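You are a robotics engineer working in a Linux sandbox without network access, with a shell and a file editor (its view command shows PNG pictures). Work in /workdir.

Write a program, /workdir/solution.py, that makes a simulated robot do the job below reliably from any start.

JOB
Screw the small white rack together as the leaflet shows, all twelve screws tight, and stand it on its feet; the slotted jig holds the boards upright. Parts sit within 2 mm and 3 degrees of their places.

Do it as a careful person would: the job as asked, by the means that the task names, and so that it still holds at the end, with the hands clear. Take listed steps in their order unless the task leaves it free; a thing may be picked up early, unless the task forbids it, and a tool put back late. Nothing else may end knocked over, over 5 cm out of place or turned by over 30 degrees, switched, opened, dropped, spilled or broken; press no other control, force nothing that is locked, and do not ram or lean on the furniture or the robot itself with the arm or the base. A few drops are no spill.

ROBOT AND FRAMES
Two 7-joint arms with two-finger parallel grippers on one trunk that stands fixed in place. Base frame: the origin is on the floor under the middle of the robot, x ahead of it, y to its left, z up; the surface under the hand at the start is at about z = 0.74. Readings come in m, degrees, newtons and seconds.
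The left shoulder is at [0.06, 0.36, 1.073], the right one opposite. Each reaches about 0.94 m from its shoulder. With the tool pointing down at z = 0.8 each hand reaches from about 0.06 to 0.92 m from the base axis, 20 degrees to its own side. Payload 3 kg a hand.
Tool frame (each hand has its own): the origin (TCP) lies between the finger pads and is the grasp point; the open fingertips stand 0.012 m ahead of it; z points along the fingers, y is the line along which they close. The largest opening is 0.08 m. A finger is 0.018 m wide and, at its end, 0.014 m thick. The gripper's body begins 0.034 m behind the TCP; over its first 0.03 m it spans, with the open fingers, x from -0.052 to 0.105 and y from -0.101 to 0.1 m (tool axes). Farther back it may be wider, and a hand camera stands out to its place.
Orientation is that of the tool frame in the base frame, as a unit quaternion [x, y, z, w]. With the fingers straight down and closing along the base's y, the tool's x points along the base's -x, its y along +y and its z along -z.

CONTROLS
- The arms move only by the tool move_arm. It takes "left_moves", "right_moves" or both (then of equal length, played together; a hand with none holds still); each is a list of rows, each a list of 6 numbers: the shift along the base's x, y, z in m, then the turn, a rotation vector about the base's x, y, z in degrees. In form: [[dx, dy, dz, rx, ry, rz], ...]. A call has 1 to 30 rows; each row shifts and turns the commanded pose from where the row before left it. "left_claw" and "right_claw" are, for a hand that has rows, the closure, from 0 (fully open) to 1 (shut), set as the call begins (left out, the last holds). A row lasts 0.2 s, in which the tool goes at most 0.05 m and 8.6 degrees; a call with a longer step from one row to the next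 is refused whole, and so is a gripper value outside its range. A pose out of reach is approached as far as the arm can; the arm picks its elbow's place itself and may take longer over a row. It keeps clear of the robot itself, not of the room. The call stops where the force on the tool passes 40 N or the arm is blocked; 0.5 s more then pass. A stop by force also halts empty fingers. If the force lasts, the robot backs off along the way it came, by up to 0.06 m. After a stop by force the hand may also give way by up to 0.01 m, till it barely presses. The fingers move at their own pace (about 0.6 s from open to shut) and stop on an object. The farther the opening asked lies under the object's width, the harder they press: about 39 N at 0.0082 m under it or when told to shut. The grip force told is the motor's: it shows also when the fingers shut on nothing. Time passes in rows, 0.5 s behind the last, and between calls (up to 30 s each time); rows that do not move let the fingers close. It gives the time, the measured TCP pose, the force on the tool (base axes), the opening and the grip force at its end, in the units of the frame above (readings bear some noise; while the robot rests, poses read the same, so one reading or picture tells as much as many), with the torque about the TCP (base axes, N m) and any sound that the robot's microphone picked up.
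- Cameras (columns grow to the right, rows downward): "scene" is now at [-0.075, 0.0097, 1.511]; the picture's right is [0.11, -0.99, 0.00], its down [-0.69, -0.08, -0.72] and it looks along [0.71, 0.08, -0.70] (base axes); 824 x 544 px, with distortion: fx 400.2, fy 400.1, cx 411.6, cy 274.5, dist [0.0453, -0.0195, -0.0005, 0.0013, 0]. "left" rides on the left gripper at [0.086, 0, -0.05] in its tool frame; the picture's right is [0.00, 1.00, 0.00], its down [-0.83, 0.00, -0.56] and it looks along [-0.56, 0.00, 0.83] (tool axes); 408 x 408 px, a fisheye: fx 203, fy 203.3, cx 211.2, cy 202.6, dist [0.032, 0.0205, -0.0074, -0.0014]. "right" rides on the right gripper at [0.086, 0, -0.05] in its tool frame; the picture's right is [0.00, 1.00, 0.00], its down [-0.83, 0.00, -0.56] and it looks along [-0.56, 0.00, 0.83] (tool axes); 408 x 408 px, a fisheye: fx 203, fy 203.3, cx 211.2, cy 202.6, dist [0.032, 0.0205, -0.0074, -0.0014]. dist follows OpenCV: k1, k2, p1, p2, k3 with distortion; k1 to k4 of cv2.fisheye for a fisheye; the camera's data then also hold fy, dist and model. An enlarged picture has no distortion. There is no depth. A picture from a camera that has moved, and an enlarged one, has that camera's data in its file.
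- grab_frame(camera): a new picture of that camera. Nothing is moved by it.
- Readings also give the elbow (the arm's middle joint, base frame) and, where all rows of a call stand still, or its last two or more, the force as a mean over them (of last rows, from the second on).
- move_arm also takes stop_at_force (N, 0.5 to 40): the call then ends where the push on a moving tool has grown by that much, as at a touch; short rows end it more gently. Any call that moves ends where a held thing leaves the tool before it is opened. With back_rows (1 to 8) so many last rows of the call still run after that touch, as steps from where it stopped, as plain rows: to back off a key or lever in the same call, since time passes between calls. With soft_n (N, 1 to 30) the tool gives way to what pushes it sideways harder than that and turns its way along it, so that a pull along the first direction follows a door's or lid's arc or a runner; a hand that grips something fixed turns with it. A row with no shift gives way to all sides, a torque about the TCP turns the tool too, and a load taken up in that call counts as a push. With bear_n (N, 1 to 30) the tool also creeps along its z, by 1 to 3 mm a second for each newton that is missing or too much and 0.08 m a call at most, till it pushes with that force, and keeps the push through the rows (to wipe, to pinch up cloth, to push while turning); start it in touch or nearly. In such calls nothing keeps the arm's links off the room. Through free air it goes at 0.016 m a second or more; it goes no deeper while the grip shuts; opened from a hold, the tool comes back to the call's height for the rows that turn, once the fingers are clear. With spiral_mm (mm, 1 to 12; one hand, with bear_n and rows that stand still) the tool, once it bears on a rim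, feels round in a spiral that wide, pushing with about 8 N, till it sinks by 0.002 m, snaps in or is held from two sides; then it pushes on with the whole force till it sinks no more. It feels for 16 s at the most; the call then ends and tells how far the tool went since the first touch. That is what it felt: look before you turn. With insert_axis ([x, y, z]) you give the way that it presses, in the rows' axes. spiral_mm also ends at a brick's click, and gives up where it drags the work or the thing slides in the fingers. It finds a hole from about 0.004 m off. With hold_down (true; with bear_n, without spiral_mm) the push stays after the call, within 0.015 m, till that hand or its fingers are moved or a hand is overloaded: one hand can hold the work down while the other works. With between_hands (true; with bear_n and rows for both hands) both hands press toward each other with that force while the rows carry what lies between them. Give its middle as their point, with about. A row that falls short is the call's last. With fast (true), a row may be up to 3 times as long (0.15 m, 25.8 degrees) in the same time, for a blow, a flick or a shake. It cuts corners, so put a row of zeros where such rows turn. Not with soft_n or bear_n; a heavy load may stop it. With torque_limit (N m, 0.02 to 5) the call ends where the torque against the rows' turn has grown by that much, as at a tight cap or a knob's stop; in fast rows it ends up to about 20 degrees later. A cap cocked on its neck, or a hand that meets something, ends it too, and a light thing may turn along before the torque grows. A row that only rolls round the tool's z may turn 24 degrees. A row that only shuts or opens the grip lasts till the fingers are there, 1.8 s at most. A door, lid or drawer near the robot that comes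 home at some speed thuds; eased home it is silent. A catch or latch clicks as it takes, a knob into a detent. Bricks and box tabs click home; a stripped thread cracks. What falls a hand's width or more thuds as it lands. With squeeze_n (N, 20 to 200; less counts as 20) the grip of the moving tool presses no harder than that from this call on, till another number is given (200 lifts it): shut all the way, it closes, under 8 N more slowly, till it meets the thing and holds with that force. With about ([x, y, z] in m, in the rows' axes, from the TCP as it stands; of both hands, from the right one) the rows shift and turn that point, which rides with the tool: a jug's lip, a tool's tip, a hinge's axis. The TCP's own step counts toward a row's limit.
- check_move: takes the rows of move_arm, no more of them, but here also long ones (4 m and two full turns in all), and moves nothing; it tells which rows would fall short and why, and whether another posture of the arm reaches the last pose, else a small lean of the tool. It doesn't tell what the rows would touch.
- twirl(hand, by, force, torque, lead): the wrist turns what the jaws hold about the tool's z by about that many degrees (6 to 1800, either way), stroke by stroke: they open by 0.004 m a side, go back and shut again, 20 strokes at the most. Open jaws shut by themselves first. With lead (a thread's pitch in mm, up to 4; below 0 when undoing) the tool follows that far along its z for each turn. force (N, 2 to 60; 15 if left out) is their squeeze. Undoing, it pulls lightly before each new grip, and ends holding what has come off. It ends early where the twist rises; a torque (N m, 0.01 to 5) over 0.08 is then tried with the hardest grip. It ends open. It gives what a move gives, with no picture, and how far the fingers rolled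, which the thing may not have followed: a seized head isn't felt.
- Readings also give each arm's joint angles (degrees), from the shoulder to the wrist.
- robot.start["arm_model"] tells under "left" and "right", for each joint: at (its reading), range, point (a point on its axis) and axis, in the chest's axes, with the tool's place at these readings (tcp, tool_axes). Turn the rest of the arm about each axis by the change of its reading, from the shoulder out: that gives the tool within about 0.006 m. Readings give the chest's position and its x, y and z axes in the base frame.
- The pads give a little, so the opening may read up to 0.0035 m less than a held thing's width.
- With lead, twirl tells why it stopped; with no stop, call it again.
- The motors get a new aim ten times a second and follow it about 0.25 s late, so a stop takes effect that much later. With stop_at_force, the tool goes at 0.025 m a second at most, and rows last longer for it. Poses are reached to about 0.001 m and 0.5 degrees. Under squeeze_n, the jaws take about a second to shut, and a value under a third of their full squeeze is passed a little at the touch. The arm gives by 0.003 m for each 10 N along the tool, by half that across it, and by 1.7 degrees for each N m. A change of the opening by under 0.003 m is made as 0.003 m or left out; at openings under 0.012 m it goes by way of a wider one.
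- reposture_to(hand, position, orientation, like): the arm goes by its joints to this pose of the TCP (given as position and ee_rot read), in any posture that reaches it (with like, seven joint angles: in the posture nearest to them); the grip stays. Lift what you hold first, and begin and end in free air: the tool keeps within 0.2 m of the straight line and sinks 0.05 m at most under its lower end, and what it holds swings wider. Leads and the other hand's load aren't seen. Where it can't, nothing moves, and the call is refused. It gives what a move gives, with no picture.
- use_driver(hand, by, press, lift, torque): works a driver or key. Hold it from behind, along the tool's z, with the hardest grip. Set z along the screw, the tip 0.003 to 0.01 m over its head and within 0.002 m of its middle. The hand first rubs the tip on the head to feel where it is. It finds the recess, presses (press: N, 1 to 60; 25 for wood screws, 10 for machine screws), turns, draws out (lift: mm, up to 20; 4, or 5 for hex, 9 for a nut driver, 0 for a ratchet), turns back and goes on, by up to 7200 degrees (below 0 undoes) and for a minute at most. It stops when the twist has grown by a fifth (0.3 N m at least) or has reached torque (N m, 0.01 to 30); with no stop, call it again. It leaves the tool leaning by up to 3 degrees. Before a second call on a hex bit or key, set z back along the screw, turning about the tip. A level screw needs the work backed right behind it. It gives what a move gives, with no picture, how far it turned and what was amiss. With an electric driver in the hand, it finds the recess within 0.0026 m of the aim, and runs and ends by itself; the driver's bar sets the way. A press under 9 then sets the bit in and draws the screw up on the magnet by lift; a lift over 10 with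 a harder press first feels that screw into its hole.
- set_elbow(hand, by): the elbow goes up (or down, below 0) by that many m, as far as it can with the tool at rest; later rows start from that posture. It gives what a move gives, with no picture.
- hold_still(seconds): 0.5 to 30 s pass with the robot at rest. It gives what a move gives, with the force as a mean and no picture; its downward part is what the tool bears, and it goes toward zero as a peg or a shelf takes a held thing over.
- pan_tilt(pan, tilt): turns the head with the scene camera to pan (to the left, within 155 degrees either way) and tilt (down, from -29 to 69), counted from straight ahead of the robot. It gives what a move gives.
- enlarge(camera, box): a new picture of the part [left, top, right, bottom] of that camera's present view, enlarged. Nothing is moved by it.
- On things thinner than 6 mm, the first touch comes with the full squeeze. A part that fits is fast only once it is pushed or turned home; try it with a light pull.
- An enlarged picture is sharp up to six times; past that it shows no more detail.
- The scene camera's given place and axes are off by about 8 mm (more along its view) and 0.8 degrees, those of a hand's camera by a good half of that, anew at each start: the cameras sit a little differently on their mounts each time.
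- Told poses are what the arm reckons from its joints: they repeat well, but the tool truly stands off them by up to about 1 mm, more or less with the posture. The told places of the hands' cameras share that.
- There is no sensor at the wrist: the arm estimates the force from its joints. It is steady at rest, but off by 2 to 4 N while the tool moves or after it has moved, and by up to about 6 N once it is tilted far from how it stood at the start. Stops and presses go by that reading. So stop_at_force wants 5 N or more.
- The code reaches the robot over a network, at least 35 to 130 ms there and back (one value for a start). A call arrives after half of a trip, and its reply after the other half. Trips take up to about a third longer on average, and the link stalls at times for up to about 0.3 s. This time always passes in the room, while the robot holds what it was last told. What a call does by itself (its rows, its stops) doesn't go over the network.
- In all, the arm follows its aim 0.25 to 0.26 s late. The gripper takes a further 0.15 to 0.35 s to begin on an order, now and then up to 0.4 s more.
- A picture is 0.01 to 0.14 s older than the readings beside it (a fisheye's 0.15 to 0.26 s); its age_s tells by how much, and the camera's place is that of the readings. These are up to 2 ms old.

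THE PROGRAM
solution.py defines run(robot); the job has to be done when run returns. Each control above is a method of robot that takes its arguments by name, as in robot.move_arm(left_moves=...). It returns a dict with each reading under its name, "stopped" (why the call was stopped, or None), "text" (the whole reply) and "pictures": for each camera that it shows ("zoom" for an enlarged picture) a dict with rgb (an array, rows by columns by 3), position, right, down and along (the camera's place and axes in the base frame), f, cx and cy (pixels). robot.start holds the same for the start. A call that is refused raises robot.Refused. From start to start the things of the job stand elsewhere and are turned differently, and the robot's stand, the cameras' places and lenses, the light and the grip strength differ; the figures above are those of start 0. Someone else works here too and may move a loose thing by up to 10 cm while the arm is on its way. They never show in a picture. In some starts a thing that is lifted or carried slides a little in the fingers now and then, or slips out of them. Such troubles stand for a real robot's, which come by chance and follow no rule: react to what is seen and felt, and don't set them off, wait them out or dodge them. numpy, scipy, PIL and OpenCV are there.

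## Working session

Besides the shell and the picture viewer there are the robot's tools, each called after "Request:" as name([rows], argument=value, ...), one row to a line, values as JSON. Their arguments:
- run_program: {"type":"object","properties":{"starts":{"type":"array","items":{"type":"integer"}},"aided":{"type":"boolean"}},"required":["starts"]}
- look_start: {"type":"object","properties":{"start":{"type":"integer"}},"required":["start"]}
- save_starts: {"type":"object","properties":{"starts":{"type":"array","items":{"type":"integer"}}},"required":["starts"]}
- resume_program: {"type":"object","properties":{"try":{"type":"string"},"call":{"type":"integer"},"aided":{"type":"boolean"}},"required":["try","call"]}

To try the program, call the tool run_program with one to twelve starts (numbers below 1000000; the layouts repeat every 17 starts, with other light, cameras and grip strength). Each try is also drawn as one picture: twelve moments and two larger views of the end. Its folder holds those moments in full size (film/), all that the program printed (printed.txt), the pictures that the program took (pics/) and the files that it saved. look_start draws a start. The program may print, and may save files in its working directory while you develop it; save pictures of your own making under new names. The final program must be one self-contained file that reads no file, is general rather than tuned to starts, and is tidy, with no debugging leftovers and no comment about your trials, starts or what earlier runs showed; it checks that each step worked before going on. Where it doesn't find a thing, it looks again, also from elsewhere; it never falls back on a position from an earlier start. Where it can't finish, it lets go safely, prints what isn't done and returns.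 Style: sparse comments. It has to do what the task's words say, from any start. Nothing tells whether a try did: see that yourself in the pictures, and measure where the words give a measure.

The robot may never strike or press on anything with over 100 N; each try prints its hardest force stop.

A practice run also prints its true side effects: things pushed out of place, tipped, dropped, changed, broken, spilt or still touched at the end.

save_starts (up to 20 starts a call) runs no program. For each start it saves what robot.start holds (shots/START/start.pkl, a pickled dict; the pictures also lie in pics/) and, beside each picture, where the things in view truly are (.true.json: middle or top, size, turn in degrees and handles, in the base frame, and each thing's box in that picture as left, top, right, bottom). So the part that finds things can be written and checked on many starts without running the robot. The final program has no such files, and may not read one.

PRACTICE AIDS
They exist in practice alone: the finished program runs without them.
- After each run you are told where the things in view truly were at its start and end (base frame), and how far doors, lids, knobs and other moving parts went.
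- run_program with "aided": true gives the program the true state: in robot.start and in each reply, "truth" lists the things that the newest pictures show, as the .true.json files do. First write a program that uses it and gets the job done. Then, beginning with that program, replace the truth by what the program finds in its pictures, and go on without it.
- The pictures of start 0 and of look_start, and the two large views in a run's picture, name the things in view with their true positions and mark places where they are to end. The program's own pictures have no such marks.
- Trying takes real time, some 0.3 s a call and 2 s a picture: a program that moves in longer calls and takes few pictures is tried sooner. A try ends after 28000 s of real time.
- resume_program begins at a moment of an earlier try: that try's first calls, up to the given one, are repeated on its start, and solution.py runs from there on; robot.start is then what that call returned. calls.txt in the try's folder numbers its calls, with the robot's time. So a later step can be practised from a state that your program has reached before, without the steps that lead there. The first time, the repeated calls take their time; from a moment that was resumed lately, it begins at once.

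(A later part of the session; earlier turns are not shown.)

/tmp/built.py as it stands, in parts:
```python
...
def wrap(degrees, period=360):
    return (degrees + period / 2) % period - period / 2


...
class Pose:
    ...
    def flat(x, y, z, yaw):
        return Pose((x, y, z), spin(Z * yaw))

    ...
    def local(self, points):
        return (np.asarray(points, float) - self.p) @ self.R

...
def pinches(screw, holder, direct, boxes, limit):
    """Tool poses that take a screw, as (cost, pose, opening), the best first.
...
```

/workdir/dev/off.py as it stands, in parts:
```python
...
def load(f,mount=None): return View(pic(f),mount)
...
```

```bash
cd /workdir; cat > /tmp/w1.py <<'E'
exec(open('/workdir/dev/off.py').read())
for run in sorted(glob.glob('runs/05[013]_*')):
    L=pickle.load(open(f'{run}/log.pkl','rb'))
    # first close scan: entries with the right camera that list many screws
    first=None; S={}; H=None
    for l in L:
        for t in l['truth']:
            if 'holder' in t['name'] and 'size' in t and H is None: H=t
        if l['cam']=='scene' and not S:
            S={tuple(t['centre']):t for t in l['truth'] if t['name']=='black screw' and 'size' in t}
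            if len(S)<10: S={}
    if run.endswith('60'): print(H,list(S.values())[0])
    hp=Pose.flat(*H['centre'][:2],0.74,wrap(H['turn'],180) if abs(wrap(H['turn'],180))<45 else wrap(H['turn'],90))
    out=[]
    for t in S.values():
        c=hp.local(t['centre'])
        if c[2]<0.006: out.append(f"({c[0]*1e3:.0f},{c[1]*1e3:.0f},{wrap(t['turn']-hp.yaw,180):.0f})")
    print(run[-7:],len(S),np.round(hp.p[:2],2),round(hp.yaw),'table:',' '.join(out))
E
python3 /tmp/w1.py
```

```text
Traceback (most recent call last):
  File "/tmp/w1.py", line 13, in <module>
    hp=Pose.flat(*H['centre'][:2],0.74,wrap(H['turn'],180) if abs(wrap(H['turn'],180))<45 else wrap(H['turn'],90))
                                                                       ~^^^^^^^^
KeyError: 'turn'
```

```bash
cd /workdir; python3 - <<'E'
import pickle
L=pickle.load(open('runs/053_start91/log.pkl','rb'))
seen=set()
for l in L[:4]:
    for t in l['truth']:
        k=(t['name'],'size' in t)
        if k not in seen: seen.add(k); print(t)
E
```

```text
{'name': 'small ladder frame', 'centre': [0.672, 0.048, 0.747], 'size': [0.31, 0.125, 0.014], 'yaw': -90.0, 'tilt': 0, 'foot_top_z': [0.74, 0.754]}
{'name': 'small shelf board', 'centre': [0.767, 0.519, 0.795], 'size': [0.17, 0.095, 0.014], 'yaw': 4.0, 'tilt': 90, 'foot_top_z': [0.748, 0.843]}
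{'name': 'black screw', 'centre': [0.627, -0.35, 0.743], 'size': [0.008, 0.008, 0.03], 'yaw': 177.0, 'tilt': 86, 'foot_top_z': [0.736, 0.749]}
{'name': 'desk fan speed dial', 'centre': [0.35, -0.745, 0.997], 'handles': [[0.35, -0.745, 0.996]], 'moves': 'turns', 'axis': [0.0, 0.0, -1.0], 'pivot': [0.35, -0.745, 0.986], 'now': 0.0, 'shut_open': [0.0, 120.0]}
{'name': 'desk fan vanes', 'centre': [0.35, -0.773, 1.215], 'moves': 'turns', 'axis': [0.0, -1.0, 0.0], 'pivot': [0.35, -0.8, 1.215], 'now': 0.0, 'shut_open': [0.0, 180.0]}
{'name': 'desk fan', 'centre': [0.35, -0.815, 1.149], 'size': [0.268, 0.22, 0.399], 'yaw': -180.0, 'tilt': 0, 'foot_top_z': [0.95, 1.349], 'handles': [[0.35, -0.81, 1.087]]}
{'name': 'slotted jig', 'centre': [0.851, 0.052, 0.76], 'size': [0.27, 0.12, 0.04], 'yaw': -86.0, 'tilt': 0, 'foot_top_z': [0.74, 0.78]}
{'name': 'electric cross screwdriver', 'centre': [0.872, -0.206, 0.901], 'size': [0.042, 0.042, 0.134], 'yaw': -90.0, 'tilt': 1, 'foot_top_z': [0.834, 0.968]}
{'name': 'way bar (green end pushed in: it drives in; red: o', 'centre': [0.867, -0.206, 0.85], 'moves': 'slides', 'axis': [-1.0, 0.0, -0.01], 'now': 0.005, 'shut_open': [-0.005, 0.005]}
{'name': 'shelf board insert', 'centre': [0.775, 0.395, 0.755], 'size': [0.29, 0.33, 0.03], 'yaw': -86.0, 'tilt': 0, 'foot_top_z': [0.74, 0.77]}
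{'name': 'screw holder', 'centre': [0.78, -0.25, 0.775], 'size': [0.18, 0.29, 0.07], 'yaw': -90.0, 'tilt': 0, 'foot_top_z': [0.74, 0.81]}
```

```bash
cd /workdir; cat > /tmp/w1.py <<'E'
exec(open('/workdir/dev/off.py').read())
for run in sorted(glob.glob('runs/05[013]_*')):
    L=pickle.load(open(f'{run}/log.pkl','rb'))
    S={}; H=None
    for l in L:
        for t in l['truth']:
            if 'holder' in t['name'] and 'size' in t and H is None: H=t
        if l['n']<140:
            for t in l['truth']:
                if t['name']=='black screw' and 'size' in t and all(np.linalg.norm(np.subtract(t['centre'],c))>0.003 for c in S): S[tuple(t['centre'])]=t
            if len(S)>=12: break
    hp=Pose.flat(*H['centre'][:2],0.74,H['yaw']+90)
    out=[]
    for t in S.values():
        c=hp.local(t['centre'])
        if c[2]<0.006: out.append(f"({c[0]*1e3:.0f},{c[1]*1e3:.0f},{wrap(t['yaw']-hp.yaw,180):.0f})")
    print(run[-7:],len(S),np.round(hp.p[:2],2),round(hp.yaw),'table:',' '.join(out))
E
python3 /tmp/w1.py
```

```text
start51 12 [ 0.73 -0.2 ] 0 table: (44,107,-80) (-65,115,-32) (-19,116,-89) (-64,-110,-44)
start52 12 [ 0.73 -0.3 ] 0 table: (-84,120,-56) (27,101,30) (56,105,-68) (-33,110,76) (36,-116,-1) (-97,-113,-61) (0,-114,14)
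start53 12 [ 0.78 -0.2 ] 0 table: (-30,119,51) (75,116,40) (-74,119,-68) (-120,116,73) (99,112,28) (-72,-108,-88) (53,-118,-72)
start55 12 [ 0.78 -0.3 ] 0 table: (-145,-103,-18) (3,-110,-76) (-38,-118,36) (49,-104,68) (-106,113,-7) (-50,112,-42) (48,116,-75)Traceback (most recent call last):
  File "/tmp/w1.py", line 12, in <module>
    hp=Pose.flat(*H['centre'][:2],0.74,H['yaw']+90)
                  ~^^^^^^^^^^
TypeError: 'NoneType' object is not subscriptable
```

```bash
cd /workdir; sed -i 's/^    hp=Pose.flat/    if H is None: continue\n    hp=Pose.flat/' /tmp/w1.py; python3 /tmp/w1.py | tail -32
```

```text
start51 12 [ 0.73 -0.2 ] 0 table: (44,107,-80) (-65,115,-32) (-19,116,-89) (-64,-110,-44)
start52 12 [ 0.73 -0.3 ] 0 table: (-84,120,-56) (27,101,30) (56,105,-68) (-33,110,76) (36,-116,-1) (-97,-113,-61) (0,-114,14)
start53 12 [ 0.78 -0.2 ] 0 table: (-30,119,51) (75,116,40) (-74,119,-68) (-120,116,73) (99,112,28) (-72,-108,-88) (53,-118,-72)
start55 12 [ 0.78 -0.3 ] 0 table: (-145,-103,-18) (3,-110,-76) (-38,-118,36) (49,-104,68) (-106,113,-7) (-50,112,-42) (48,116,-75)
start58 12 [ 0.83 -0.3 ] 0 table: (40,119,57) (-38,111,-65) (-136,-117,39) (-80,-115,63) (-20,-122,59) (-96,-107,71) (-93,117,86) (-149,115,44) (22,-110,11)
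start60 12 [ 0.78 -0.25] 0 table: (-38,106,3) (-139,-106,72) (63,-116,-52) (43,121,88) (16,-115,54) (-38,-117,44) (-127,-114,67)
start63 12 [ 0.73 -0.3 ] 0 table: (-89,111,-16) (-72,-112,-7) (-31,116,-68) (21,-118,-88) (77,108,-1) (-118,-107,10)
start64 12 [ 0.78 -0.3 ] 0 table: (40,119,-6) (37,-115,-37) (-119,-119,62) (-10,118,-61) (-59,-106,21) (4,-119,-65)
start65 12 [ 0.73 -0.25] 0 table: (-70,113,67) (64,111,84) (23,119,6) (-128,-119,-8) (69,-103,-67) (-76,-111,-58) (-28,-117,-76)
start66 12 [ 0.73 -0.3 ] 0 table: (-7,-117,-17) (-144,115,-63) (-64,-115,-34) (-105,121,10) (-79,105,-5) (62,100,44) (-101,-106,25) (-50,110,-65) (42,-100,43)
start68 12 [ 0.73 -0.2 ] 0 table: (44,107,-80) (-65,115,-32) (-19,116,-89) (-64,-110,-44)
start69 12 [ 0.73 -0.3 ] 0 table: (-84,120,-56) (-33,110,76) (27,101,30) (56,105,-68) (36,-116,-1) (-97,-113,-61) (0,-114,14)
start70 12 [ 0.78 -0.2 ] 0 table: (-30,119,51) (75,116,40) (-74,119,-68) (-120,116,73) (99,112,28) (-72,-108,-88) (53,-118,-72)
start71 12 [ 0.73 -0.35] 0 table: (-120,118,0) (-125,-117,9) (96,108,40) (-17,116,-7) (-75,-116,43) (-2,-118,7)
start72 12 [ 0.78 -0.3 ] 0 table: (-145,-103,-18) (-106,113,-7) (-50,112,-42) (3,-110,-76) (-38,-118,36) (49,-104,68) (48,116,-75)
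start73 12 [ 0.78 -0.25] 0 table: (-21,104,-41) (-115,118,2) (7,120,9) (-88,116,83) (55,100,-68) (2,-116,-18) (-95,-109,31) (-33,-120,-28)
start75 12 [ 0.83 -0.3 ] 0 table: (-149,115,44) (40,119,57) (-38,111,-65) (-136,-117,39) (-80,-115,63) (-20,-122,59) (-96,-107,71) (-93,117,86) (22,-110,11)
start77 12 [ 0.78 -0.25] 0 table: (-38,106,3) (43,121,88) (-139,-106,72) (63,-116,-52) (16,-115,54) (-38,-117,44) (-127,-114,67)
start78 12 [ 0.73 -0.3 ] 0 table: (35,-113,-64) (-141,105,20) (-66,119,-3) (-107,113,5) (43,106,-69) (-109,-118,-68) (85,105,-27)
start79 12 [ 0.78 -0.3 ] 0 table: (-143,106,83) (-110,-113,-73) (-14,106,70) (-45,-116,26) (44,101,-90) (-68,115,78)
start80 12 [ 0.73 -0.3 ] 0 table: (-31,116,-68) (-118,-107,10) (-89,111,-16) (-72,-112,-7) (21,-118,-88) (77,108,-1)
start81 12 [ 0.78 -0.3 ] 0 table: (40,119,-6) (37,-115,-37) (-119,-119,62) (-10,118,-61) (-59,-106,21) (4,-119,-65)
start83 12 [ 0.73 -0.3 ] 0 table: (-144,115,-63) (-105,121,10) (-7,-117,-17) (-64,-115,-34) (-79,105,-5) (62,100,44) (-101,-106,25) (-50,110,-65) (42,-100,43)
start84 12 [ 0.73 -0.35] 0 table: (-139,-118,-44) (-110,-117,-34) (45,-104,-35) (2,121,-42) (40,105,-80) (-47,-114,-54)
start85 12 [ 0.73 -0.2 ] 0 table: (44,107,-80) (-65,115,-32) (-19,116,-89) (-64,-110,-44)
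start86 12 [ 0.73 -0.3 ] 0 table: (-84,120,-56) (27,101,30) (56,105,-68) (-33,110,76) (36,-116,-1) (-97,-113,-61) (0,-114,14)
start88 12 [ 0.73 -0.35] 0 table: (-120,118,0) (-125,-117,9) (96,108,40) (-17,116,-7) (-75,-116,43) (-2,-118,7)
start89 12 [ 0.78 -0.3 ] 0 table: (-145,-103,-18) (-106,113,-7) (3,-110,-76) (-38,-118,36) (49,-104,68) (-50,112,-42) (48,116,-75)
start90 12 [ 0.78 -0.25] 0 table: (-21,104,-41) (-115,118,2) (7,120,9) (-88,116,83) (55,100,-68) (2,-116,-18) (-95,-109,31) (-33,-120,-28)
```

```bash
cd /workdir; grep -v " elbow \| edges \| holes \| down \| swung" runs/053_start91/notes.txt | sed 's/np.float64//g; s/stopped in row \([0-9]*\).*as was asked[^[]*/STOP\1 /' | awk '/STEP 3/,0' | cut -c1-330 | awk '{ if ($3!="screws") $0=substr($0,1,110); print }' | tail -62
```

```text
 293.5 #212 cost False 3.7 [-0.005  0.103  0.005]
 293.5 #212 pinch [[-0.0, -11.0, 8.0], [13.0, 15.0, 9.0]] -90
 302.1 #215 spot 0.82 [-0.4848 -0.6246  0.    ] 1
 310.6 #221 width 0.0065
 329.1 #230 spot 0.99 [2.2445 0.2504 0.    ] -10
 329.1 #230 laid
 329.1 #230 cost False 4.2 [-0.125  0.106  0.005]
 329.1 #230 pinch [[-3.0, -12.0, 7.0], [-13.0, 16.0, 9.0]] -75
 344.4 #234 spot 0.97 [0.0887 0.0709 0.    ] 1
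 353.3 #240 width 0.0062
 365.0 #248 spot 0.67 [4.9851 0.7828 0.    ] 30
 365.0 #248 laid
 370.8 #249 CK 4
 370.8 #249 STEP 4 fetch the jig cpu 79 wall 21:38:45
 398.1 #267 CK 5
 398.1 #267 STEP 5 lay out the screws cpu 80 wall 21:39:10
 398.1 #267 stroke 3.8 5 [0.025 0.05  0.012]
 417.1 #271 driver turn 0
 438.2 #283 raked None
 469.8 #320 screws 12 [((-0.07), (-0.067), (0.038), -180, 1), ((-0.154), (-0.08), (0.005), -96, (1.0)), ((0.028), (-0.046), (0.012), -100, (1.0)), ((0.027), (0.058), (0.012), 89, (1.0)), ((-0.118), (-0.048), (0.032), 17, (0.99)), ((-0.075), (-0.016), (0.032), -7, (0.99)), ((0.01), (0.039), (0.012), -42, (0.99)), ((-0.079), (-0.0
 469.8 #320 cost False 3.4 [0.01  0.039 0.012]
 469.8 #320 pinch [[0.0, 5.0, 9.0], [-21.0, -15.0, 13.0]] 1
 499.2 #322 spot 0.83 [0.2022 0.127  0.    ] -1
 507.2 #328 width 0.0065
 516.0 #335 spot 1.0 [0.1328 0.2105 0.    ] -3
 516.0 #335 laid
 516.0 #335 cost False 7.1 [0.027 0.058 0.012]
 516.0 #335 pinch [[5.0, -3.0, 10.0], [24.0, 19.0, 3.0]] -44
 520.9 #337 spot 0.9 [ 2.6656 -2.545   0.    ] 3
 529.1 #343 width 0.0
 534.6 #347 the fingers missed the screw; trying again
 549.8 #374 screws 12 [((-0.07), (-0.067), (0.038), -180, 1), ((-0.153), (-0.08), (0.005), -96, (1.0)), ((0.028), (-0.046), (0.012), -99, (1.0)), ((-0.118), (-0.049), (0.032), 18, (1.0)), ((-0.076), (-0.017), (0.032), -7, (1.0)), ((-0.079), (-0.049), (0.032), 4, (1.0)), ((-0.036), (-0.048), (0.032), 22, (1.0)), ((0.004), (0.101)
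 549.8 #374 cost False 6.2 [0.004 0.101 0.005]
 549.8 #374 pinch [[-5.0, -12.0, 9.0], [-13.0, 17.0, 12.0]] -74
 578.2 #376 spot 0.93 [0.3167 0.2461 0.    ] 1
 586.6 #382 width 0.0
 592.1 #386 the fingers missed the screw; trying again
 607.0 #413 screws 12 [((-0.07), (-0.067), (0.038), -180, 1), ((-0.154), (-0.08), (0.005), -96, (1.0)), ((0.028), (-0.046), (0.012), -99, (1.0)), ((-0.118), (-0.048), (0.032), 16, (1.0)), ((-0.079), (-0.049), (0.032), 4, (1.0)), ((0.011), (-0.112), (0.005), 176, (1.0)), ((-0.122), (-0.02), (0.032), -2, (1.0)), ((-0.036), (-0.047
 607.0 #413 cost False 12.0 [0.015 0.094 0.005]
 607.0 #413 pinch [[-7.0, -14.0, 9.0], [-9.0, 16.0, 12.0]] -89
 641.1 #417 spot 0.9 [0.2645 0.709  0.    ] 0
 649.7 #423 width 0.0
 656.0 #427 the fingers missed the screw; trying again
 672.1 #454 screws 12 [((-0.07), (-0.067), (0.038), -180, 1), ((-0.154), (-0.076), (0.005), -96, (1.0)), ((0.028), (-0.045), (0.012), -98, (1.0)), ((-0.118), (-0.046), (0.032), 15, (1.0)), ((-0.079), (-0.046), (0.032), 1, (1.0)), ((0.011), (-0.108), (0.005), 176, (1.0)), ((-0.036), (-0.046), (0.032), 22, (1.0)), ((-0.075), (-0.0
 672.1 #454 stroke 55.2 12 [0.028 0.094 0.005]
 704.2 #457 driver turn 0
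 727.6 #468 raked None
 759.2 #505 screws 12 [((-0.07), (-0.067), (0.038), -180, 1), ((-0.154), (-0.076), (0.005), -96, (1.0)), ((0.028), (-0.045), (0.012), -98, (1.0)), ((-0.118), (-0.046), (0.032), 14, (1.0)), ((-0.121), (-0.017), (0.032), -5, (1.0)), ((-0.076), (-0.014), (0.032), -9, (1.0)), ((-0.036), (-0.046), (0.032), 22, (1.0)), ((0.048), (0.09
 759.2 #505 stroke 54.7 12 [0.048 0.099 0.005]
 790.0 #508 driver turn 0
 813.5 #520 raked None
 846.2 #558 screws 12 [((-0.07), (-0.067), (0.038), -180, 1), ((-0.154), (-0.076), (0.005), -96, (1.0)), ((0.029), (-0.045), (0.012), -99, (1.0)), ((-0.118), (-0.046), (0.032), 15, (1.0)), ((-0.121), (-0.017), (0.032), -5, (1.0)), ((-0.076), (-0.014), (0.032), -9, (1.0)), ((-0.079), (-0.046), (0.032), 1, (1.0)), ((0.084), (0.1),
 846.2 #558 stroke 54.6 12 [0.084 0.1   0.005]
 872.8 #561 driver turn 0
 897.5 #574 raked None
 931.7 #613 screws 12 [((-0.07), (-0.067), (0.038), -180, 1), ((-0.154), (-0.076), (0.005), -96, (1.0)), ((-0.036), (-0.046), (0.032), 21, (1.0)), ((0.011), (-0.108), (0.005), 177, (1.0)), ((0.028), (-0.045), (0.012), -99, (1.0)), ((-0.121), (-0.017), (0.032), -4, (1.0)), ((-0.078), (-0.046), (0.032), 0, (1.0)), ((0.122), (0.096
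 931.7 #613 stroke 54.8 12 [0.122 0.096 0.005]
 957.7 #616 driver turn 0
 982.5 #628 raked None
 986.5 #630 no clear way for the right hand; trying again
 986.5 #630 no clear way for the right hand; trying again
 986.5 #630 no clear way for the right hand; trying again
```

```bash
cd /workdir; grep -n " cost \| stroke \|trying again\| raked\|STEP" runs/053_start89/notes.txt | sed 's/np.float64//g; s/stopped in row \([0-9]*\).*as was asked[^[]*/STOP\1 /' | grep -v "cost True" | cut -c1-100 | head -70
```

```text
1:   0.0 #0 STEP 0 find the parts cpu 0 wall 21:28:59
10:  80.8 #63 STEP 1 find the parts cpu 7 wall 21:30:21
12:  80.8 #65 STEP 2 clear the work place cpu 11 wall 21:30:31
23: 122.0 #102 STEP 3 clear the work place cpu 12 wall 21:31:15
27: 135.6 #128 cost False 1.2 [-0.1    0.098  0.005]
35: 184.8 #144 cost False 3.5 [-0.064  0.107  0.005]
42: 218.5 #160 cost False 3.0 [ 0.015 -0.054  0.012]
50: 249.4 #177 cost False 0.2 [ 0.027 -0.017  0.012]
58: 279.3 #194 cost False 5.6 [0.059 0.126 0.005]
64: 308.6 #209 the fingers missed the screw; trying again
68: 323.7 #236 cost False 0.1 [-0.003  0.121  0.005]
75: 366.3 #251 cost False 5.4 [0.007 0.045 0.012]
83: 388.4 #267 cost False 6.4 [0.013 0.019 0.012]
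89: 409.0 #278 stopped in row 6 (right hand): the held thing left the tool; the commanded pose is no
97: 498.2 #328 STEP 4 fetch the jig cpu 149 wall 21:43:46
105: 525.6 #346 STEP 5 lay out the screws cpu 150 wall 21:44:13
107: 525.6 #346 STEP 6 stand the boards in the jig cpu 150 wall 21:44:14
134: 641.6 #434 STEP 7 lay the first frame on them cpu 154 wall 21:46:45
166: 753.3 #567 STEP 8 screw it down cpu 158 wall 21:49:20
201: 870.0 #649 the screw has rolled; trying again
215: 908.8 #677 the screw has rolled; trying again
246:1040.6 #771 the screw does not go home; trying again
301:1287.5 #946 STEP 9 turn the rack over and put the jig back cpu 167 wall 22:10:12
311:1337.9 #969 STEP 10 lay the second frame on the boards cpu 167 wall 22:11:51
330:1409.2 #1032 STEP 11 screw that down cpu 169 wall 22:13:24
352:1493.4 #1086 cost False 5.7 [ 0.042 -0.088  0.012]
370:1563.8 #1127 cost False 7.0 [-0.011 -0.105  0.005]
388:1629.7 #1169 cost False 7.5 [ 0.065 -0.101  0.005]
394:1654.6 #1183 the fingers missed the screw; trying again
398:1699.6 #1212 cost False 5.7 [ 0.049 -0.094  0.005]
403:1722.0 #1224 the fingers missed the screw; trying again
408:1767.4 #1254 cost False 7.1 [ 0.05  -0.094  0.005]
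413:1790.6 #1266 the fingers missed the screw; trying again
418:1838.7 #1296 stroke 5.1 11 [ 0.049 -0.094  0.005]
422:1873.6 #1312 raked None
429:1909.0 #1350 stroke 9.5 11 [ 0.049 -0.094  0.005]
433:1962.6 #1365 raked None
440:1995.8 #1403 cost False 9.9 [ 0.049 -0.094  0.005]
443:2025.5 #1405 the screw has rolled; trying again
444:2029.4 #1406 cost False 6.6 [ 0.045 -0.094  0.005]
449:2055.2 #1420 the fingers missed the screw; trying again
454:2102.7 #1451 cost False 11.9 [ 0.049 -0.094  0.005]
459:2130.6 #1463 the fingers missed the screw; trying again
464:2177.2 #1493 stroke 11.2 11 [ 0.05  -0.094  0.005]
468:2210.2 #1509 raked None
476:2247.1 #1548 cost False 13.5 [ 0.05  -0.094  0.005]
479:2278.7 #1550 the screw has rolled; trying again
480:2282.7 #1551 stroke 5.3 13 [ 0.044 -0.094  0.005]
484:2319.2 #1566 raked None
492:2373.2 #1605 cost False 13.6 [ 0.05  -0.095  0.005]
```

```bash
cd /workdir; python3 /tmp/p1.py 049 050 051 053 2>&1 | cut -c1-220; python3 - <<'E'
import pickle,numpy as np
R=pickle.load(open('/tmp/pinches.pkl','rb'))
for r in sorted((r for r in R if not r[2] and r[4]>=42 and 'rolled' not in r[7] and 'not where' not in r[7]),key=lambda r:(r[7]=='ok',r[4])):
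    print(r[0][-2:],r[1],'c',r[3],'sk',round(r[4]),'w',None if r[5] is None else round(r[5]*1e3,1),r[7][4:14] if r[7]!='ok' else 'ok',(r[8]*1e3).astype(int).tolist(),r[9].astype(int).tolist(),r[10].astype(int).tolist())
E
```

```text
direct 455 {'ok': 406, 'the screw has rolled': 36, '?': 7, 'the screw is not where it wa': 2, 'the screw slipped from the r': 4}
skew 0-15 182 {'ok': 150, 'the screw has rolled': 18, 'the screw is not where it wa': 4, 'there is no room for the scr': 4, 'the fingers missed the screw': 5, '?': 1}
skew 15-30 75 {'ok': 66, 'the fingers missed the screw': 5, 'the screw has rolled': 3, 'the screw slipped from the r': 1}
skew 30-45 88 {'ok': 77, 'the fingers missed the screw': 4, 'the screw has rolled': 2, '?': 1, 'the screw is not where it wa': 3, 'stopped in row 5 (right hand': 1}
skew 45-60 73 {'ok': 56, 'the screw has rolled': 2, 'the fingers missed the screw': 12, 'the right arm fell short by ': 1, 'the screw is not where it wa': 2}
skew 60-75 63 {'ok': 28, 'the screw is not where it wa': 1, 'the fingers missed the screw': 31, 'the screw has rolled': 2, 'the screw slipped from the r': 1}
skew 75-91 58 {'the fingers missed the screw': 17, 'ok': 27, 'the screw slipped from the r': 2, 'the screw is not where it wa': 8, '?': 1, 'the screw has rolled': 1, 'stopped in row 5 (right hand': 1, 'stopped in row 6 (
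cost 0-2 158 {'ok': 138, 'the screw has rolled': 13, 'there is no room for the scr': 4, 'the fingers missed the screw': 2, 'the screw is not where it wa': 1}
cost 2-4 133 {'ok': 118, 'the screw has rolled': 6, 'the fingers missed the screw': 4, '?': 1, 'the screw is not where it wa': 2, 'the screw slipped from the r': 1, 'stopped in row 5 (right hand': 1}
cost 4-6 118 {'ok': 84, 'the fingers missed the screw': 25, 'the screw is not where it wa': 4, 'the screw has rolled': 3, 'the screw slipped from the r': 1, 'the right arm fell short by ': 1}
cost 6-8 71 {'ok': 43, 'the fingers missed the screw': 21, 'the screw is not where it wa': 3, 'the screw has rolled': 3, 'stopped in row 6 (right hand': 1}
cost 8-12 37 {'the screw is not where it wa': 5, 'the fingers missed the screw': 11, 'ok': 17, 'the screw slipped from the r': 2, 'stopped in row 5 (right hand': 1, 'the screw has rolled': 1}
cost 12-30 22 {'the screw is not where it wa': 3, 'the fingers missed the screw': 11, '?': 2, 'the screw has rolled': 2, 'ok': 4}
unseen 69 {'ok': 43, 'the fingers missed the screw': 24, '?': 1, 'the screw slipped from the r': 1}
widths under 2.3: [(0.7, 'the fi'), (0.7, 'the sc'), (0.8, 'the fi'), (0.8, 'the sc'), (1.1, 'the fi')]
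86 1201 c 4.5 sk 44 w 0.0 fingers mi [24, -30, 12] [0, 5, 10] [-21, -15, 17]
88 528 c 8.9 sk 44 w 0.0 fingers mi [0, -9, 12] [12, 9, 8] [-9, -11, 13]
80 275 c 5.6 sk 45 w 0.0 fingers mi [61, 87, 12] [19, -14, 6] [-2, 7, 11]
73 266 c 5.0 sk 48 w 0.0 fingers mi [40, -6, 12] [5, 3, 10] [25, -19, 14]
79 1692 c 5.9 sk 48 w 0.0 fingers mi [45, -89, 12] [18, -14, 6] [-2, 8, 11]
91 335 c 7.1 sk 49 w 0.0 fingers mi [27, 58, 12] [5, -3, 10] [24, 19, 3]
58 1001 c 3.1 sk 50 w 0.0 fingers mi [31, -122, 5] [3, -5, 7] [22, 18, 8]
88 397 c 6.7 sk 50 w 0.0 fingers mi [0, -7, 12] [-18, -15, 7] [1, 8, 11]
64 162 c 3.5 sk 52 w 0.0 fingers mi [15, 35, 12] [3, 5, 9] [21, -18, 8]
55 204 c 4.6 sk 52 w None right arm  [8, 46, 12] [0, -7, 9] [-18, 16, 13]
64 161 c 3.5 sk 52 w 0.0 fingers mi [16, 35, 12] [3, 5, 9] [21, -18, 8]
69 263 c 7.0 sk 53 w 0.0 fingers mi [2, 7, 12] [6, 11, 8] [-12, -13, 12]
81 180 c 3.6 sk 53 w 0.0 fingers mi [15, 35, 12] [3, 5, 9] [21, -19, 8]
74 337 c 7.9 sk 57 w 0.0 fingers mi [24, 48, 12] [0, 8, 10] [-16, -17, 17]
86 371 c 6.0 sk 57 w 0.0 fingers mi [16, 16, 12] [3, -6, 9] [19, 19, 13]
74 252 c 3.1 sk 60 w 5.8 screw slip [-5, 103, 4] [0, -10, 9] [15, 16, 9]
79 1370 c 5.2 sk 60 w 0.0 fingers mi [15, -65, 12] [3, 7, 9] [18, -19, 9]
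83 1064 c 5.5 sk 62 w 0.0 fingers mi [58, -106, 5] [5, 5, 8] [19, -21, 12]
90 385 c 5.4 sk 62 w 0.0 fingers mi [29, 78, 12] [3, 8, 10] [17, -18, 8]
56 393 c 6.3 sk 64 w 0.0 fingers mi [26, 78, 12] [5, 7, 9] [18, -20, 8]
59 273 c 6.9 sk 65 w 0.0 fingers mi [14, 4, 12] [-5, -7, 9] [-18, 21, 13]
58 1213 c 8.6 sk 66 w 0.0 fingers mi [-135, 111, 5] [0, -12, 9] [-12, 15, 15]
58 1254 c 10.8 sk 66 w 0.0 fingers mi [-144, 111, 5] [-3, -9, 10] [-15, 18, 16]
79 192 c 5.3 sk 66 w 0.0 fingers mi [28, 14, 12] [5, -7, 10] [17, 20, 13]
87 202 c 5.1 sk 66 w 0.0 fingers mi [10, 28, 12] [0, 12, 9] [-12, -15, 12]
53 192 c 6.0 sk 68 w 0.0 fingers mi [11, 32, 12] [-3, 10, 9] [-14, -17, 12]
80 1091 c 4.8 sk 68 w 0.0 fingers mi [6, -89, 12] [3, 10, 8] [14, -17, 10]
68 987 c 5.0 sk 69 w 0.0 fingers mi [15, -89, 12] [3, -11, 10] [14, 17, 9]
75 1132 c 4.5 sk 69 w 0.0 fingers mi [13, -64, 12] [3, 11, 9] [14, -17, 10]
85 981 c 5.0 sk 69 w 0.0 fingers mi [14, -88, 12] [3, -11, 10] [14, 17, 9]
89 194 c 5.6 sk 69 w 0.0 fingers mi [59, 126, 5] [-5, 8, 9] [-16, -20, 13]
79 1333 c 4.5 sk 70 w 0.0 fingers mi [21, -52, 12] [3, 12, 9] [13, -16, 9]
56 242 c 7.0 sk 72 w 0.0 fingers mi [15, -6, 12] [-5, -10, 9] [-14, 18, 12]
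62 172 c 5.3 sk 72 w 0.0 fingers mi [1, 109, 5] [-5, 10, 8] [-14, -18, 11]
79 228 c 5.3 sk 72 w 0.0 fingers mi [1, 109, 5] [-5, 10, 9] [-14, -18, 12]
68 1204 c 9.3 sk 73 w 0.0 fingers mi [6, -34, 12] [7, -8, 8] [16, 21, 9]
74 467 c 8.1 sk 73 w 0.2 fingers mi [14, 38, 12] [-5, 11, 9] [-14, -18, 12]
79 457 c 7.3 sk 73 w 0.0 fingers mi [15, 65, 12] [5, 11, 9] [14, -18, 9]
85 1200 c 9.6 sk 73 w 0.0 fingers mi [3, -77, 12] [-7, 7, 8] [-16, -22, 9]
58 1127 c 5.9 sk 75 w 0.0 fingers mi [12, -63, 12] [5, 14, 9] [13, -15, 11]
68 1047 c 5.9 sk 75 w 0.5 fingers mi [13, -40, 12] [5, -13, 9] [13, 16, 9]
68 1300 c 12.0 sk 75 w 0.0 fingers mi [4, -2, 12] [7, 9, 8] [15, -20, 9]
73 230 c 6.9 sk 75 w 0.0 fingers mi [15, -7, 12] [-5, -12, 9] [-13, 17, 12]
79 1407 c 7.8 sk 75 w 0.0 fingers mi [5, -68, 12] [-5, -12, 9] [-13, 17, 11]
85 1043 c 5.9 sk 75 w 0.0 fingers mi [12, -39, 12] [5, -13, 9] [13, 16, 10]
85 1383 c 11.9 sk 75 w 0.0 fingers mi [5, -29, 12] [7, 9, 8] [15, -20, 9]
91 374 c 6.2 sk 75 w 0.0 fingers mi [4, 101, 5] [-5, -12, 9] [-13, 17, 12]
53 376 c 7.9 sk 76 w 0.0 fingers mi [18, 49, 12] [5, -14, 9] [12, 15, 9]
75 1319 c 6.3 sk 76 w 0.4 fingers mi [-105, -100, 5] [5, -13, 9] [12, 16, 12]
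62 279 c 8.3 sk 77 w 0.0 fingers mi [-10, 97, 5] [-7, 10, 8] [-14, -20, 11]
55 1396 c 14.1 sk 78 w None  [65, -82, 17] [-7, 8, 9] [-13, -20, 16]
73 1512 c 8.2 sk 78 w 0.0 fingers mi [-143, 0, 12] [-7, -12, 8] [-13, 17, 10]
79 560 c 21.2 sk 78 w 0.0 fingers mi [50, 5, 12] [5, -14, 11] [11, 15, 15]
84 299 c 8.8 sk 80 w 23.0 screw slip [11, 61, 12] [0, 14, 9] [-5, -15, 12]
53 600 c 7.0 sk 82 w 0.7 fingers mi [14, 31, 12] [0, -14, 10] [-4, 16, 10]
53 332 c 8.0 sk 82 w 0.7 screw slip [14, 30, 12] [0, -14, 10] [-4, 16, 9]
73 1549 c 11.5 sk 82 w None ped in row [-141, 13, 12] [-5, -14, 8] [-9, 16, 10]
73 1581 c 12.8 sk 82 w 0.0 fingers mi [-141, 14, 12] [7, 14, 8] [11, -16, 10]
85 1300 c 12.3 sk 82 w 0.0 fingers mi [3, -69, 12] [5, -14, 8] [9, 16, 10]
89 1169 c 7.5 sk 82 w 0.0 fingers mi [65, -101, 5] [3, 14, 10] [-1, -16, 11]
85 1261 c 20.4 sk 84 w 0.0 fingers mi [2, -31, 12] [7, -14, 8] [10, 16, 10]
53 1913 c 18.9 sk 86 w 0.0 fingers mi [-106, -91, 4] [9, 14, 9] [7, -16, 11]
68 1336 c 20.4 sk 86 w 0.0 fingers mi [2, -79, 12] [7, -14, 8] [9, 16, 10]
79 492 c 8.2 sk 86 w 0.0 fingers mi [-5, 98, 5] [3, -14, 9] [5, 16, 11]
85 1341 c 20.5 sk 86 w 0.0 fingers mi [1, -15, 12] [8, -14, 8] [6, 16, 11]
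89 267 c 6.4 sk 86 w 28.9 ped in row [13, 19, 12] [0, -14, 9] [-2, 16, 11]
91 413 c 12.0 sk 86 w 0.0 fingers mi [15, 94, 5] [-7, -14, 9] [-9, 16, 12]
55 1116 c 13.8 sk 88 w 0.0 fingers mi [-39, -93, 12] [8, -14, 2] [7, 16, 6]
75 1426 c 12.4 sk 88 w 1.1 fingers mi [-92, -93, 5] [-8, 14, 9] [-7, -16, 11]
52 1078 c 4.4 sk 42 w 6.4 ok [23, -33, 12] [0, 4, 10] [-21, -15, 17]
51 128 c 2.3 sk 42 w 6.6 ok [55, 117, 5] [0, -5, 8] [22, 15, 13]
67 152 c 5.2 sk 42 w 2.8 ok [28, 95, 5] [20, 14, 10] [-2, -6, 10]
70 980 c 2.1 sk 42 w 6.4 ok [63, -107, 4] [0, 5, 10] [-22, -15, 7]
75 146 c 1.5 sk 42 w 6.1 ok [-135, 110, 5] [0, 5, 7] [22, -15, 9]
75 295 c 3.6 sk 42 w 6.1 ok [40, 86, 12] [0, 5, 11] [22, -15, 7]
81 307 c 7.0 sk 42 w 6.5 ok [17, 39, 12] [-6, -7, 8] [16, 13, 13]
84 162 c 5.1 sk 42 w 2.8 ok [28, 94, 4] [20, 14, 11] [-2, -6, 10]
52 165 c 1.7 sk 44 w 6.2 ok [14, 108, 5] [0, -5, 8] [-21, 15, 12]
58 959 c 2.5 sk 44 w 6.2 ok [-66, -115, 5] [-3, -3, 8] [-24, 17, 12]
69 178 c 1.7 sk 44 w 6.2 ok [14, 108, 5] [0, -5, 8] [-21, 15, 12]
81 1049 c 2.9 sk 44 w 6.1 ok [-8, -116, 5] [-3, 3, 8] [-24, -17, 12]
86 177 c 1.7 sk 44 w 6.4 ok [14, 108, 4] [0, -5, 8] [-21, 15, 12]
91 320 c 3.4 sk 44 w 6.5 ok [10, 39, 12] [0, 5, 9] [-21, -15, 13]
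81 1150 c 5.3 sk 44 w 2.7 ok [-153, -31, 5] [20, -14, 7] [-2, 7, 9]
52 192 c 1.7 sk 45 w 6.2 ok [14, 108, 5] [0, -5, 8] [-21, 16, 12]
62 125 c 1.7 sk 45 w 6.2 ok [-129, 112, 5] [0, -5, 7] [21, 16, 9]
64 255 c 8.2 sk 45 w 2.9 ok [9, -20, 12] [19, -14, 6] [-2, 7, 12]
55 170 c 2.9 sk 45 w 6.2 ok [15, -53, 12] [-3, -4, 10] [-24, 17, 15]
57 1036 c 2.2 sk 45 w 5.9 ok [-157, -80, 5] [-3, 7, 7] [18, -14, 9]
58 272 c 2.9 sk 45 w 6.2 ok [39, 87, 12] [-3, -4, 9] [-24, 17, 7]
72 145 c 2.9 sk 45 w 6.1 ok [15, -53, 12] [-3, -4, 10] [-24, 17, 15]
73 1779 c 3.8 sk 45 w 5.8 ok [-161, 72, 4] [-5, -2, 10] [-26, 19, 15]
77 162 c 3.3 sk 45 w 6.7 ok [7, 47, 12] [3, -7, 9] [-18, 14, 13]
84 280 c 2.5 sk 45 w 6.1 ok [35, 5, 12] [0, 5, 10] [-21, -16, 8]
56 377 c 5.0 sk 46 w 6.3 ok [6, 11, 12] [3, -7, 9] [-17, 14, 13]
53 402 c 5.4 sk 46 w 6.6 ok [1, 72, 12] [-7, 9, 8] [13, -12, 12]
60 155 c 4.5 sk 46 w 6.5 ok [7, 47, 12] [3, -7, 9] [-17, 14, 14]
64 247 c 8.7 sk 46 w 2.7 ok [10, -21, 12] [18, -14, 6] [-2, 7, 12]
65 168 c 2.0 sk 46 w 6.3 ok [-55, 114, 5] [0, 5, 8] [-20, -16, 13]
74 1270 c 2.3 sk 46 w 6.2 ok [-153, -83, 4] [3, -7, 8] [-17, 14, 10]
89 160 c 3.0 sk 46 w 6.2 ok [15, -54, 12] [-3, -4, 10] [-23, 17, 15]
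52 301 c 3.6 sk 48 w 6.2 ok [7, 11, 12] [3, 8, 9] [-17, -14, 12]
61 176 c 5.3 sk 48 w 2.7 ok [40, 10, 12] [15, -13, 11] [-5, 9, 11]
51 152 c 2.3 sk 48 w 6.3 ok [-78, 109, 4] [3, 7, 8] [-17, -15, 10]
63 134 c 2.3 sk 48 w 6.2 ok [-101, 101, 5] [0, -6, 8] [20, 16, 8]
80 146 c 1.9 sk 48 w 6.2 ok [-100, 101, 5] [0, -6, 8] [20, 16, 8]
52 350 c 2.3 sk 49 w 6.0 ok [11, 14, 12] [0, -6, 9] [19, 16, 13]
60 260 c 2.8 sk 49 w 6.5 ok [32, -1, 12] [0, 6, 10] [-19, -16, 8]
69 1176 c 6.0 sk 49 w 6.0 ok [25, -29, 12] [-3, 4, 11] [-22, -18, 17]
79 1293 c 2.0 sk 49 w 6.2 ok [-57, -107, 5] [0, -6, 7] [-19, 16, 10]
84 1157 c 2.1 sk 49 w 6.2 ok [-96, -110, 5] [0, -6, 8] [19, 16, 9]
61 919 c 3.1 sk 50 w 6.1 ok [19, -111, 4] [-3, 5, 9] [-22, -18, 12]
78 190 c 5.4 sk 50 w 2.7 ok [40, 10, 12] [15, -13, 11] [-4, 10, 11]
78 1018 c 2.9 sk 50 w 6.3 ok [20, -111, 5] [-3, 5, 8] [-22, -18, 12]
55 248 c 6.2 sk 52 w 6.2 ok [7, 45, 12] [3, -9, 9] [-15, 14, 12]
91 182 c 3.2 sk 52 w 5.9 ok [-88, 116, 5] [3, 5, 7] [21, -18, 9]
57 1079 c 3.6 sk 53 w 6.6 ok [26, -46, 15] [0, 8, 7] [18, -16, 8]
69 442 c 3.4 sk 53 w 6.2 ok [12, 11, 12] [0, -7, 9] [18, 17, 13]
72 213 c 5.3 sk 53 w 6.1 ok [7, 45, 12] [3, -9, 9] [-15, 15, 12]
74 218 c 2.9 sk 53 w 6.2 ok [-88, 116, 4] [-3, -5, 8] [-21, 19, 10]
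77 266 c 3.1 sk 53 w 6.4 ok [32, -2, 12] [3, 10, 9] [-15, -14, 10]
79 1592 c 5.1 sk 53 w 6.0 ok [41, -52, 12] [0, -7, 11] [18, 17, 8]
89 251 c 5.4 sk 53 w 6.5 ok [7, 45, 12] [3, -9, 9] [-15, 15, 12]
61 958 c 5.6 sk 55 w 6.5 ok [44, -49, 12] [-3, 10, 11] [14, -14, 9]
57 183 c 3.3 sk 55 w 5.9 ok [-88, 116, 5] [3, 6, 7] [20, -18, 9]
68 160 c 2.5 sk 55 w 6.2 ok [-78, 108, 5] [0, -8, 7] [17, 16, 9]
74 319 c 3.0 sk 55 w 6.0 ok [-124, 109, 4] [-3, -6, 8] [-20, 18, 10]
51 142 c 2.4 sk 56 w 6.3 ok [-78, 108, 5] [0, 8, 7] [-17, -17, 10]
57 184 c 4.0 sk 56 w 5.9 ok [-88, 115, 6] [3, 6, 6] [20, -19, 9]
58 1087 c 3.1 sk 56 w 5.9 ok [-162, 2, 5] [3, -6, 7] [20, 19, 9]
76 1214 c 6.2 sk 56 w 6.4 ok [6, -44, 12] [3, -10, 9] [-14, 15, 12]
78 1061 c 5.8 sk 56 w 6.5 ok [45, -49, 12] [-3, 10, 11] [14, -15, 9]
85 178 c 2.5 sk 56 w 5.9 ok [-78, 108, 5] [0, 8, 7] [-17, -17, 9]
61 284 c 4.4 sk 56 w 6.1 ok [10, 35, 12] [0, 8, 9] [-16, -16, 12]
75 1089 c 2.7 sk 56 w 6.5 ok [32, -122, 5] [0, -8, 8] [-16, 16, 12]
67 137 c 3.7 sk 57 w 6.2 ok [-12, 116, 5] [-3, -6, 8] [-19, 19, 11]
70 1021 c 3.3 sk 57 w 6.2 ok [-59, -100, 4] [-3, -11, 8] [13, 14, 10]
74 1312 c 4.3 sk 57 w 6.0 ok [30, -47, 12] [0, 9, 11] [16, -16, 8]
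83 1024 c 3.0 sk 57 w 6.3 ok [-49, -108, 5] [0, 9, 7] [-16, -16, 9]
78 327 c 4.8 sk 59 w 6.5 ok [12, 36, 12] [0, 9, 9] [-15, -16, 14]
81 322 c 9.1 sk 60 w 2.7 ok [13, -22, 12] [-19, 19, 7] [-4, -7, 11]
56 418 c 5.9 sk 62 w 6.3 ok [15, 75, 12] [3, 8, 10] [17, -18, 8]
57 217 c 4.2 sk 62 w 6.3 ok [-5, 103, 6] [0, -11, 7] [14, 15, 8]
57 212 c 3.6 sk 62 w 6.6 ok [-5, 104, 5] [0, -11, 8] [14, 15, 9]
59 421 c 5.4 sk 62 w 5.7 ok [34, 111, 6] [-3, -7, 9] [-17, 19, 14]
74 504 c 6.3 sk 63 w 6.5 ok [24, 28, 12] [0, -11, 9] [14, 16, 13]
53 184 c 5.0 sk 63 w 6.3 ok [10, 28, 12] [0, 11, 9] [-13, -15, 12]
54 367 c 6.6 sk 63 w 6.2 ok [9, 12, 12] [0, 11, 9] [-13, -15, 12]
91 212 c 3.7 sk 63 w 6.5 ok [-5, 103, 5] [0, -11, 8] [13, 15, 9]
55 152 c 3.8 sk 64 w 6.2 ok [-63, 107, 5] [0, -12, 8] [13, 15, 9]
57 335 c 7.0 sk 64 w 6.3 ok [24, 58, 15] [3, -10, 8] [16, 17, 7]
70 200 c 5.5 sk 64 w 6.3 ok [10, 28, 12] [0, 12, 9] [-13, -15, 12]
72 179 c 4.1 sk 64 w 6.1 ok [-64, 107, 5] [0, -12, 7] [13, 15, 8]
89 144 c 3.5 sk 64 w 6.2 ok [-64, 107, 5] [0, -12, 8] [13, 15, 9]
62 158 c 5.3 sk 66 w 5.9 ok [28, 14, 12] [5, -7, 10] [17, 20, 13]
63 255 c 7.8 sk 66 w 2.8 ok [70, 96, 6] [0, 12, 10] [12, -15, 7]
81 1257 c 6.3 sk 66 w 5.8 ok [11, -59, 12] [-3, -9, 9] [-15, 18, 12]
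81 1548 c 8.6 sk 66 w 6.5 ok [11, -47, 12] [0, -13, 9] [-12, 14, 12]
76 296 c 6.9 sk 67 w 6.0 ok [15, 4, 12] [-5, -7, 9] [-17, 21, 13]
84 183 c 7.8 sk 67 w 2.8 ok [41, 96, 4] [-12, 13, 9] [0, -15, 10]
65 1062 c 4.5 sk 68 w 6.3 ok [21, -41, 12] [3, -10, 9] [14, 17, 9]
57 240 c 4.8 sk 70 w 5.6 ok [-124, 105, 6] [-3, -12, 6] [-13, 16, 9]
73 212 c 6.9 sk 70 w 28.2 ok [-35, 99, 4] [-3, -13, 9] [7, 15, 10]
90 230 c 7.0 sk 70 w 28.3 ok [-35, 99, 5] [-3, -13, 8] [7, 15, 9]
91 230 c 4.2 sk 70 w 6.2 ok [-125, 106, 5] [-3, -12, 7] [-13, 16, 9]
84 1241 c 5.1 sk 73 w 6.1 ok [-31, -111, 5] [-5, -11, 7] [-14, 18, 9]
57 360 c 7.9 sk 75 w 6.3 ok [14, 61, 12] [-5, -12, 9] [-13, 17, 12]
90 213 c 6.9 sk 75 w 6.2 ok [15, -7, 12] [-5, -11, 9] [-13, 18, 12]
54 353 c 7.9 sk 78 w 29.1 ok [21, 59, 12] [0, 14, 11] [6, -15, 11]
71 360 c 8.7 sk 78 w 6.6 ok [9, 58, 12] [0, 14, 9] [-6, -15, 12]
53 1038 c 7.0 sk 81 w 29.0 ok [26, -54, 12] [0, -14, 10] [5, 16, 11]
88 513 c 8.2 sk 81 w 29.1 ok [21, 59, 12] [0, 14, 11] [5, -16, 11]
55 1030 c 6.8 sk 82 w 29.0 ok [58, -103, 5] [0, 14, 8] [-4, -16, 10]
58 1284 c 8.0 sk 82 w 28.0 ok [-109, -98, 5] [-3, 14, 8] [1, -16, 10]
70 1061 c 7.3 sk 82 w 6.9 ok [26, -55, 12] [0, -14, 10] [4, 16, 11]
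72 995 c 7.6 sk 82 w 28.8 ok [65, -103, 5] [0, 14, 9] [-4, -16, 10]
86 1264 c 8.7 sk 82 w 28.8 ok [25, -35, 12] [0, 14, 10] [4, -16, 11]
52 292 c 7.7 sk 84 w 29.0 ok [17, 48, 12] [0, 14, 10] [3, -16, 11]
68 1543 c 14.5 sk 84 w 29.0 ok [2, -64, 12] [7, -14, 8] [10, 16, 10]
72 230 c 6.4 sk 84 w 29.1 ok [13, 19, 12] [0, -14, 9] [-3, 16, 11]
79 1729 c 10.4 sk 84 w 29.2 ok [36, -97, 5] [3, -14, 10] [0, 16, 11]
57 230 c 7.6 sk 86 w 29.0 ok [-99, 104, 1] [0, -13, 11] [-2, 15, 2]
62 305 c 11.4 sk 86 w 29.3 ok [-21, 94, 5] [-7, 14, 8] [-9, -15, 2]
83 1107 c 10.8 sk 86 w 29.1 ok [57, -95, 5] [5, 14, 9] [7, -16, 11]
55 285 c 7.7 sk 88 w 29.1 ok [12, 19, 12] [0, 14, 9] [1, -16, 11]
60 169 c 7.4 sk 88 w 29.3 ok [37, -22, 12] [3, 14, 9] [2, -16, 11]
70 307 c 9.0 sk 88 w 29.1 ok [13, 30, 12] [3, -14, 9] [2, 16, 12]
77 177 c 7.3 sk 88 w 29.1 ok [38, -23, 12] [3, 14, 9] [2, -16, 11]
79 528 c 10.5 sk 88 w 29.2 ok [6, 57, 12] [5, 14, 9] [6, -16, 11]
79 543 c 11.1 sk 88 w 29.2 ok [-19, 95, 5] [6, -14, 9] [5, 16, 11]
85 1423 c 10.9 sk 88 w 29.0 ok [3, -5, 12] [5, -14, 8] [6, 16, 11]
85 1466 c 12.6 sk 88 w 29.0 ok [3, -66, 12] [5, -14, 8] [6, 16, 11]
87 397 c 10.0 sk 88 w 29.0 ok [18, 28, 12] [3, -14, 10] [4, 16, 12]
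89 1127 c 7.0 sk 88 w 29.2 ok [-11, -105, 5] [-3, 14, 8] [-2, -16, 10]
67 169 c 7.3 sk 90 w 10.1 ok [27, 101, 5] [0, 14, 9] [0, -16, 11]
```

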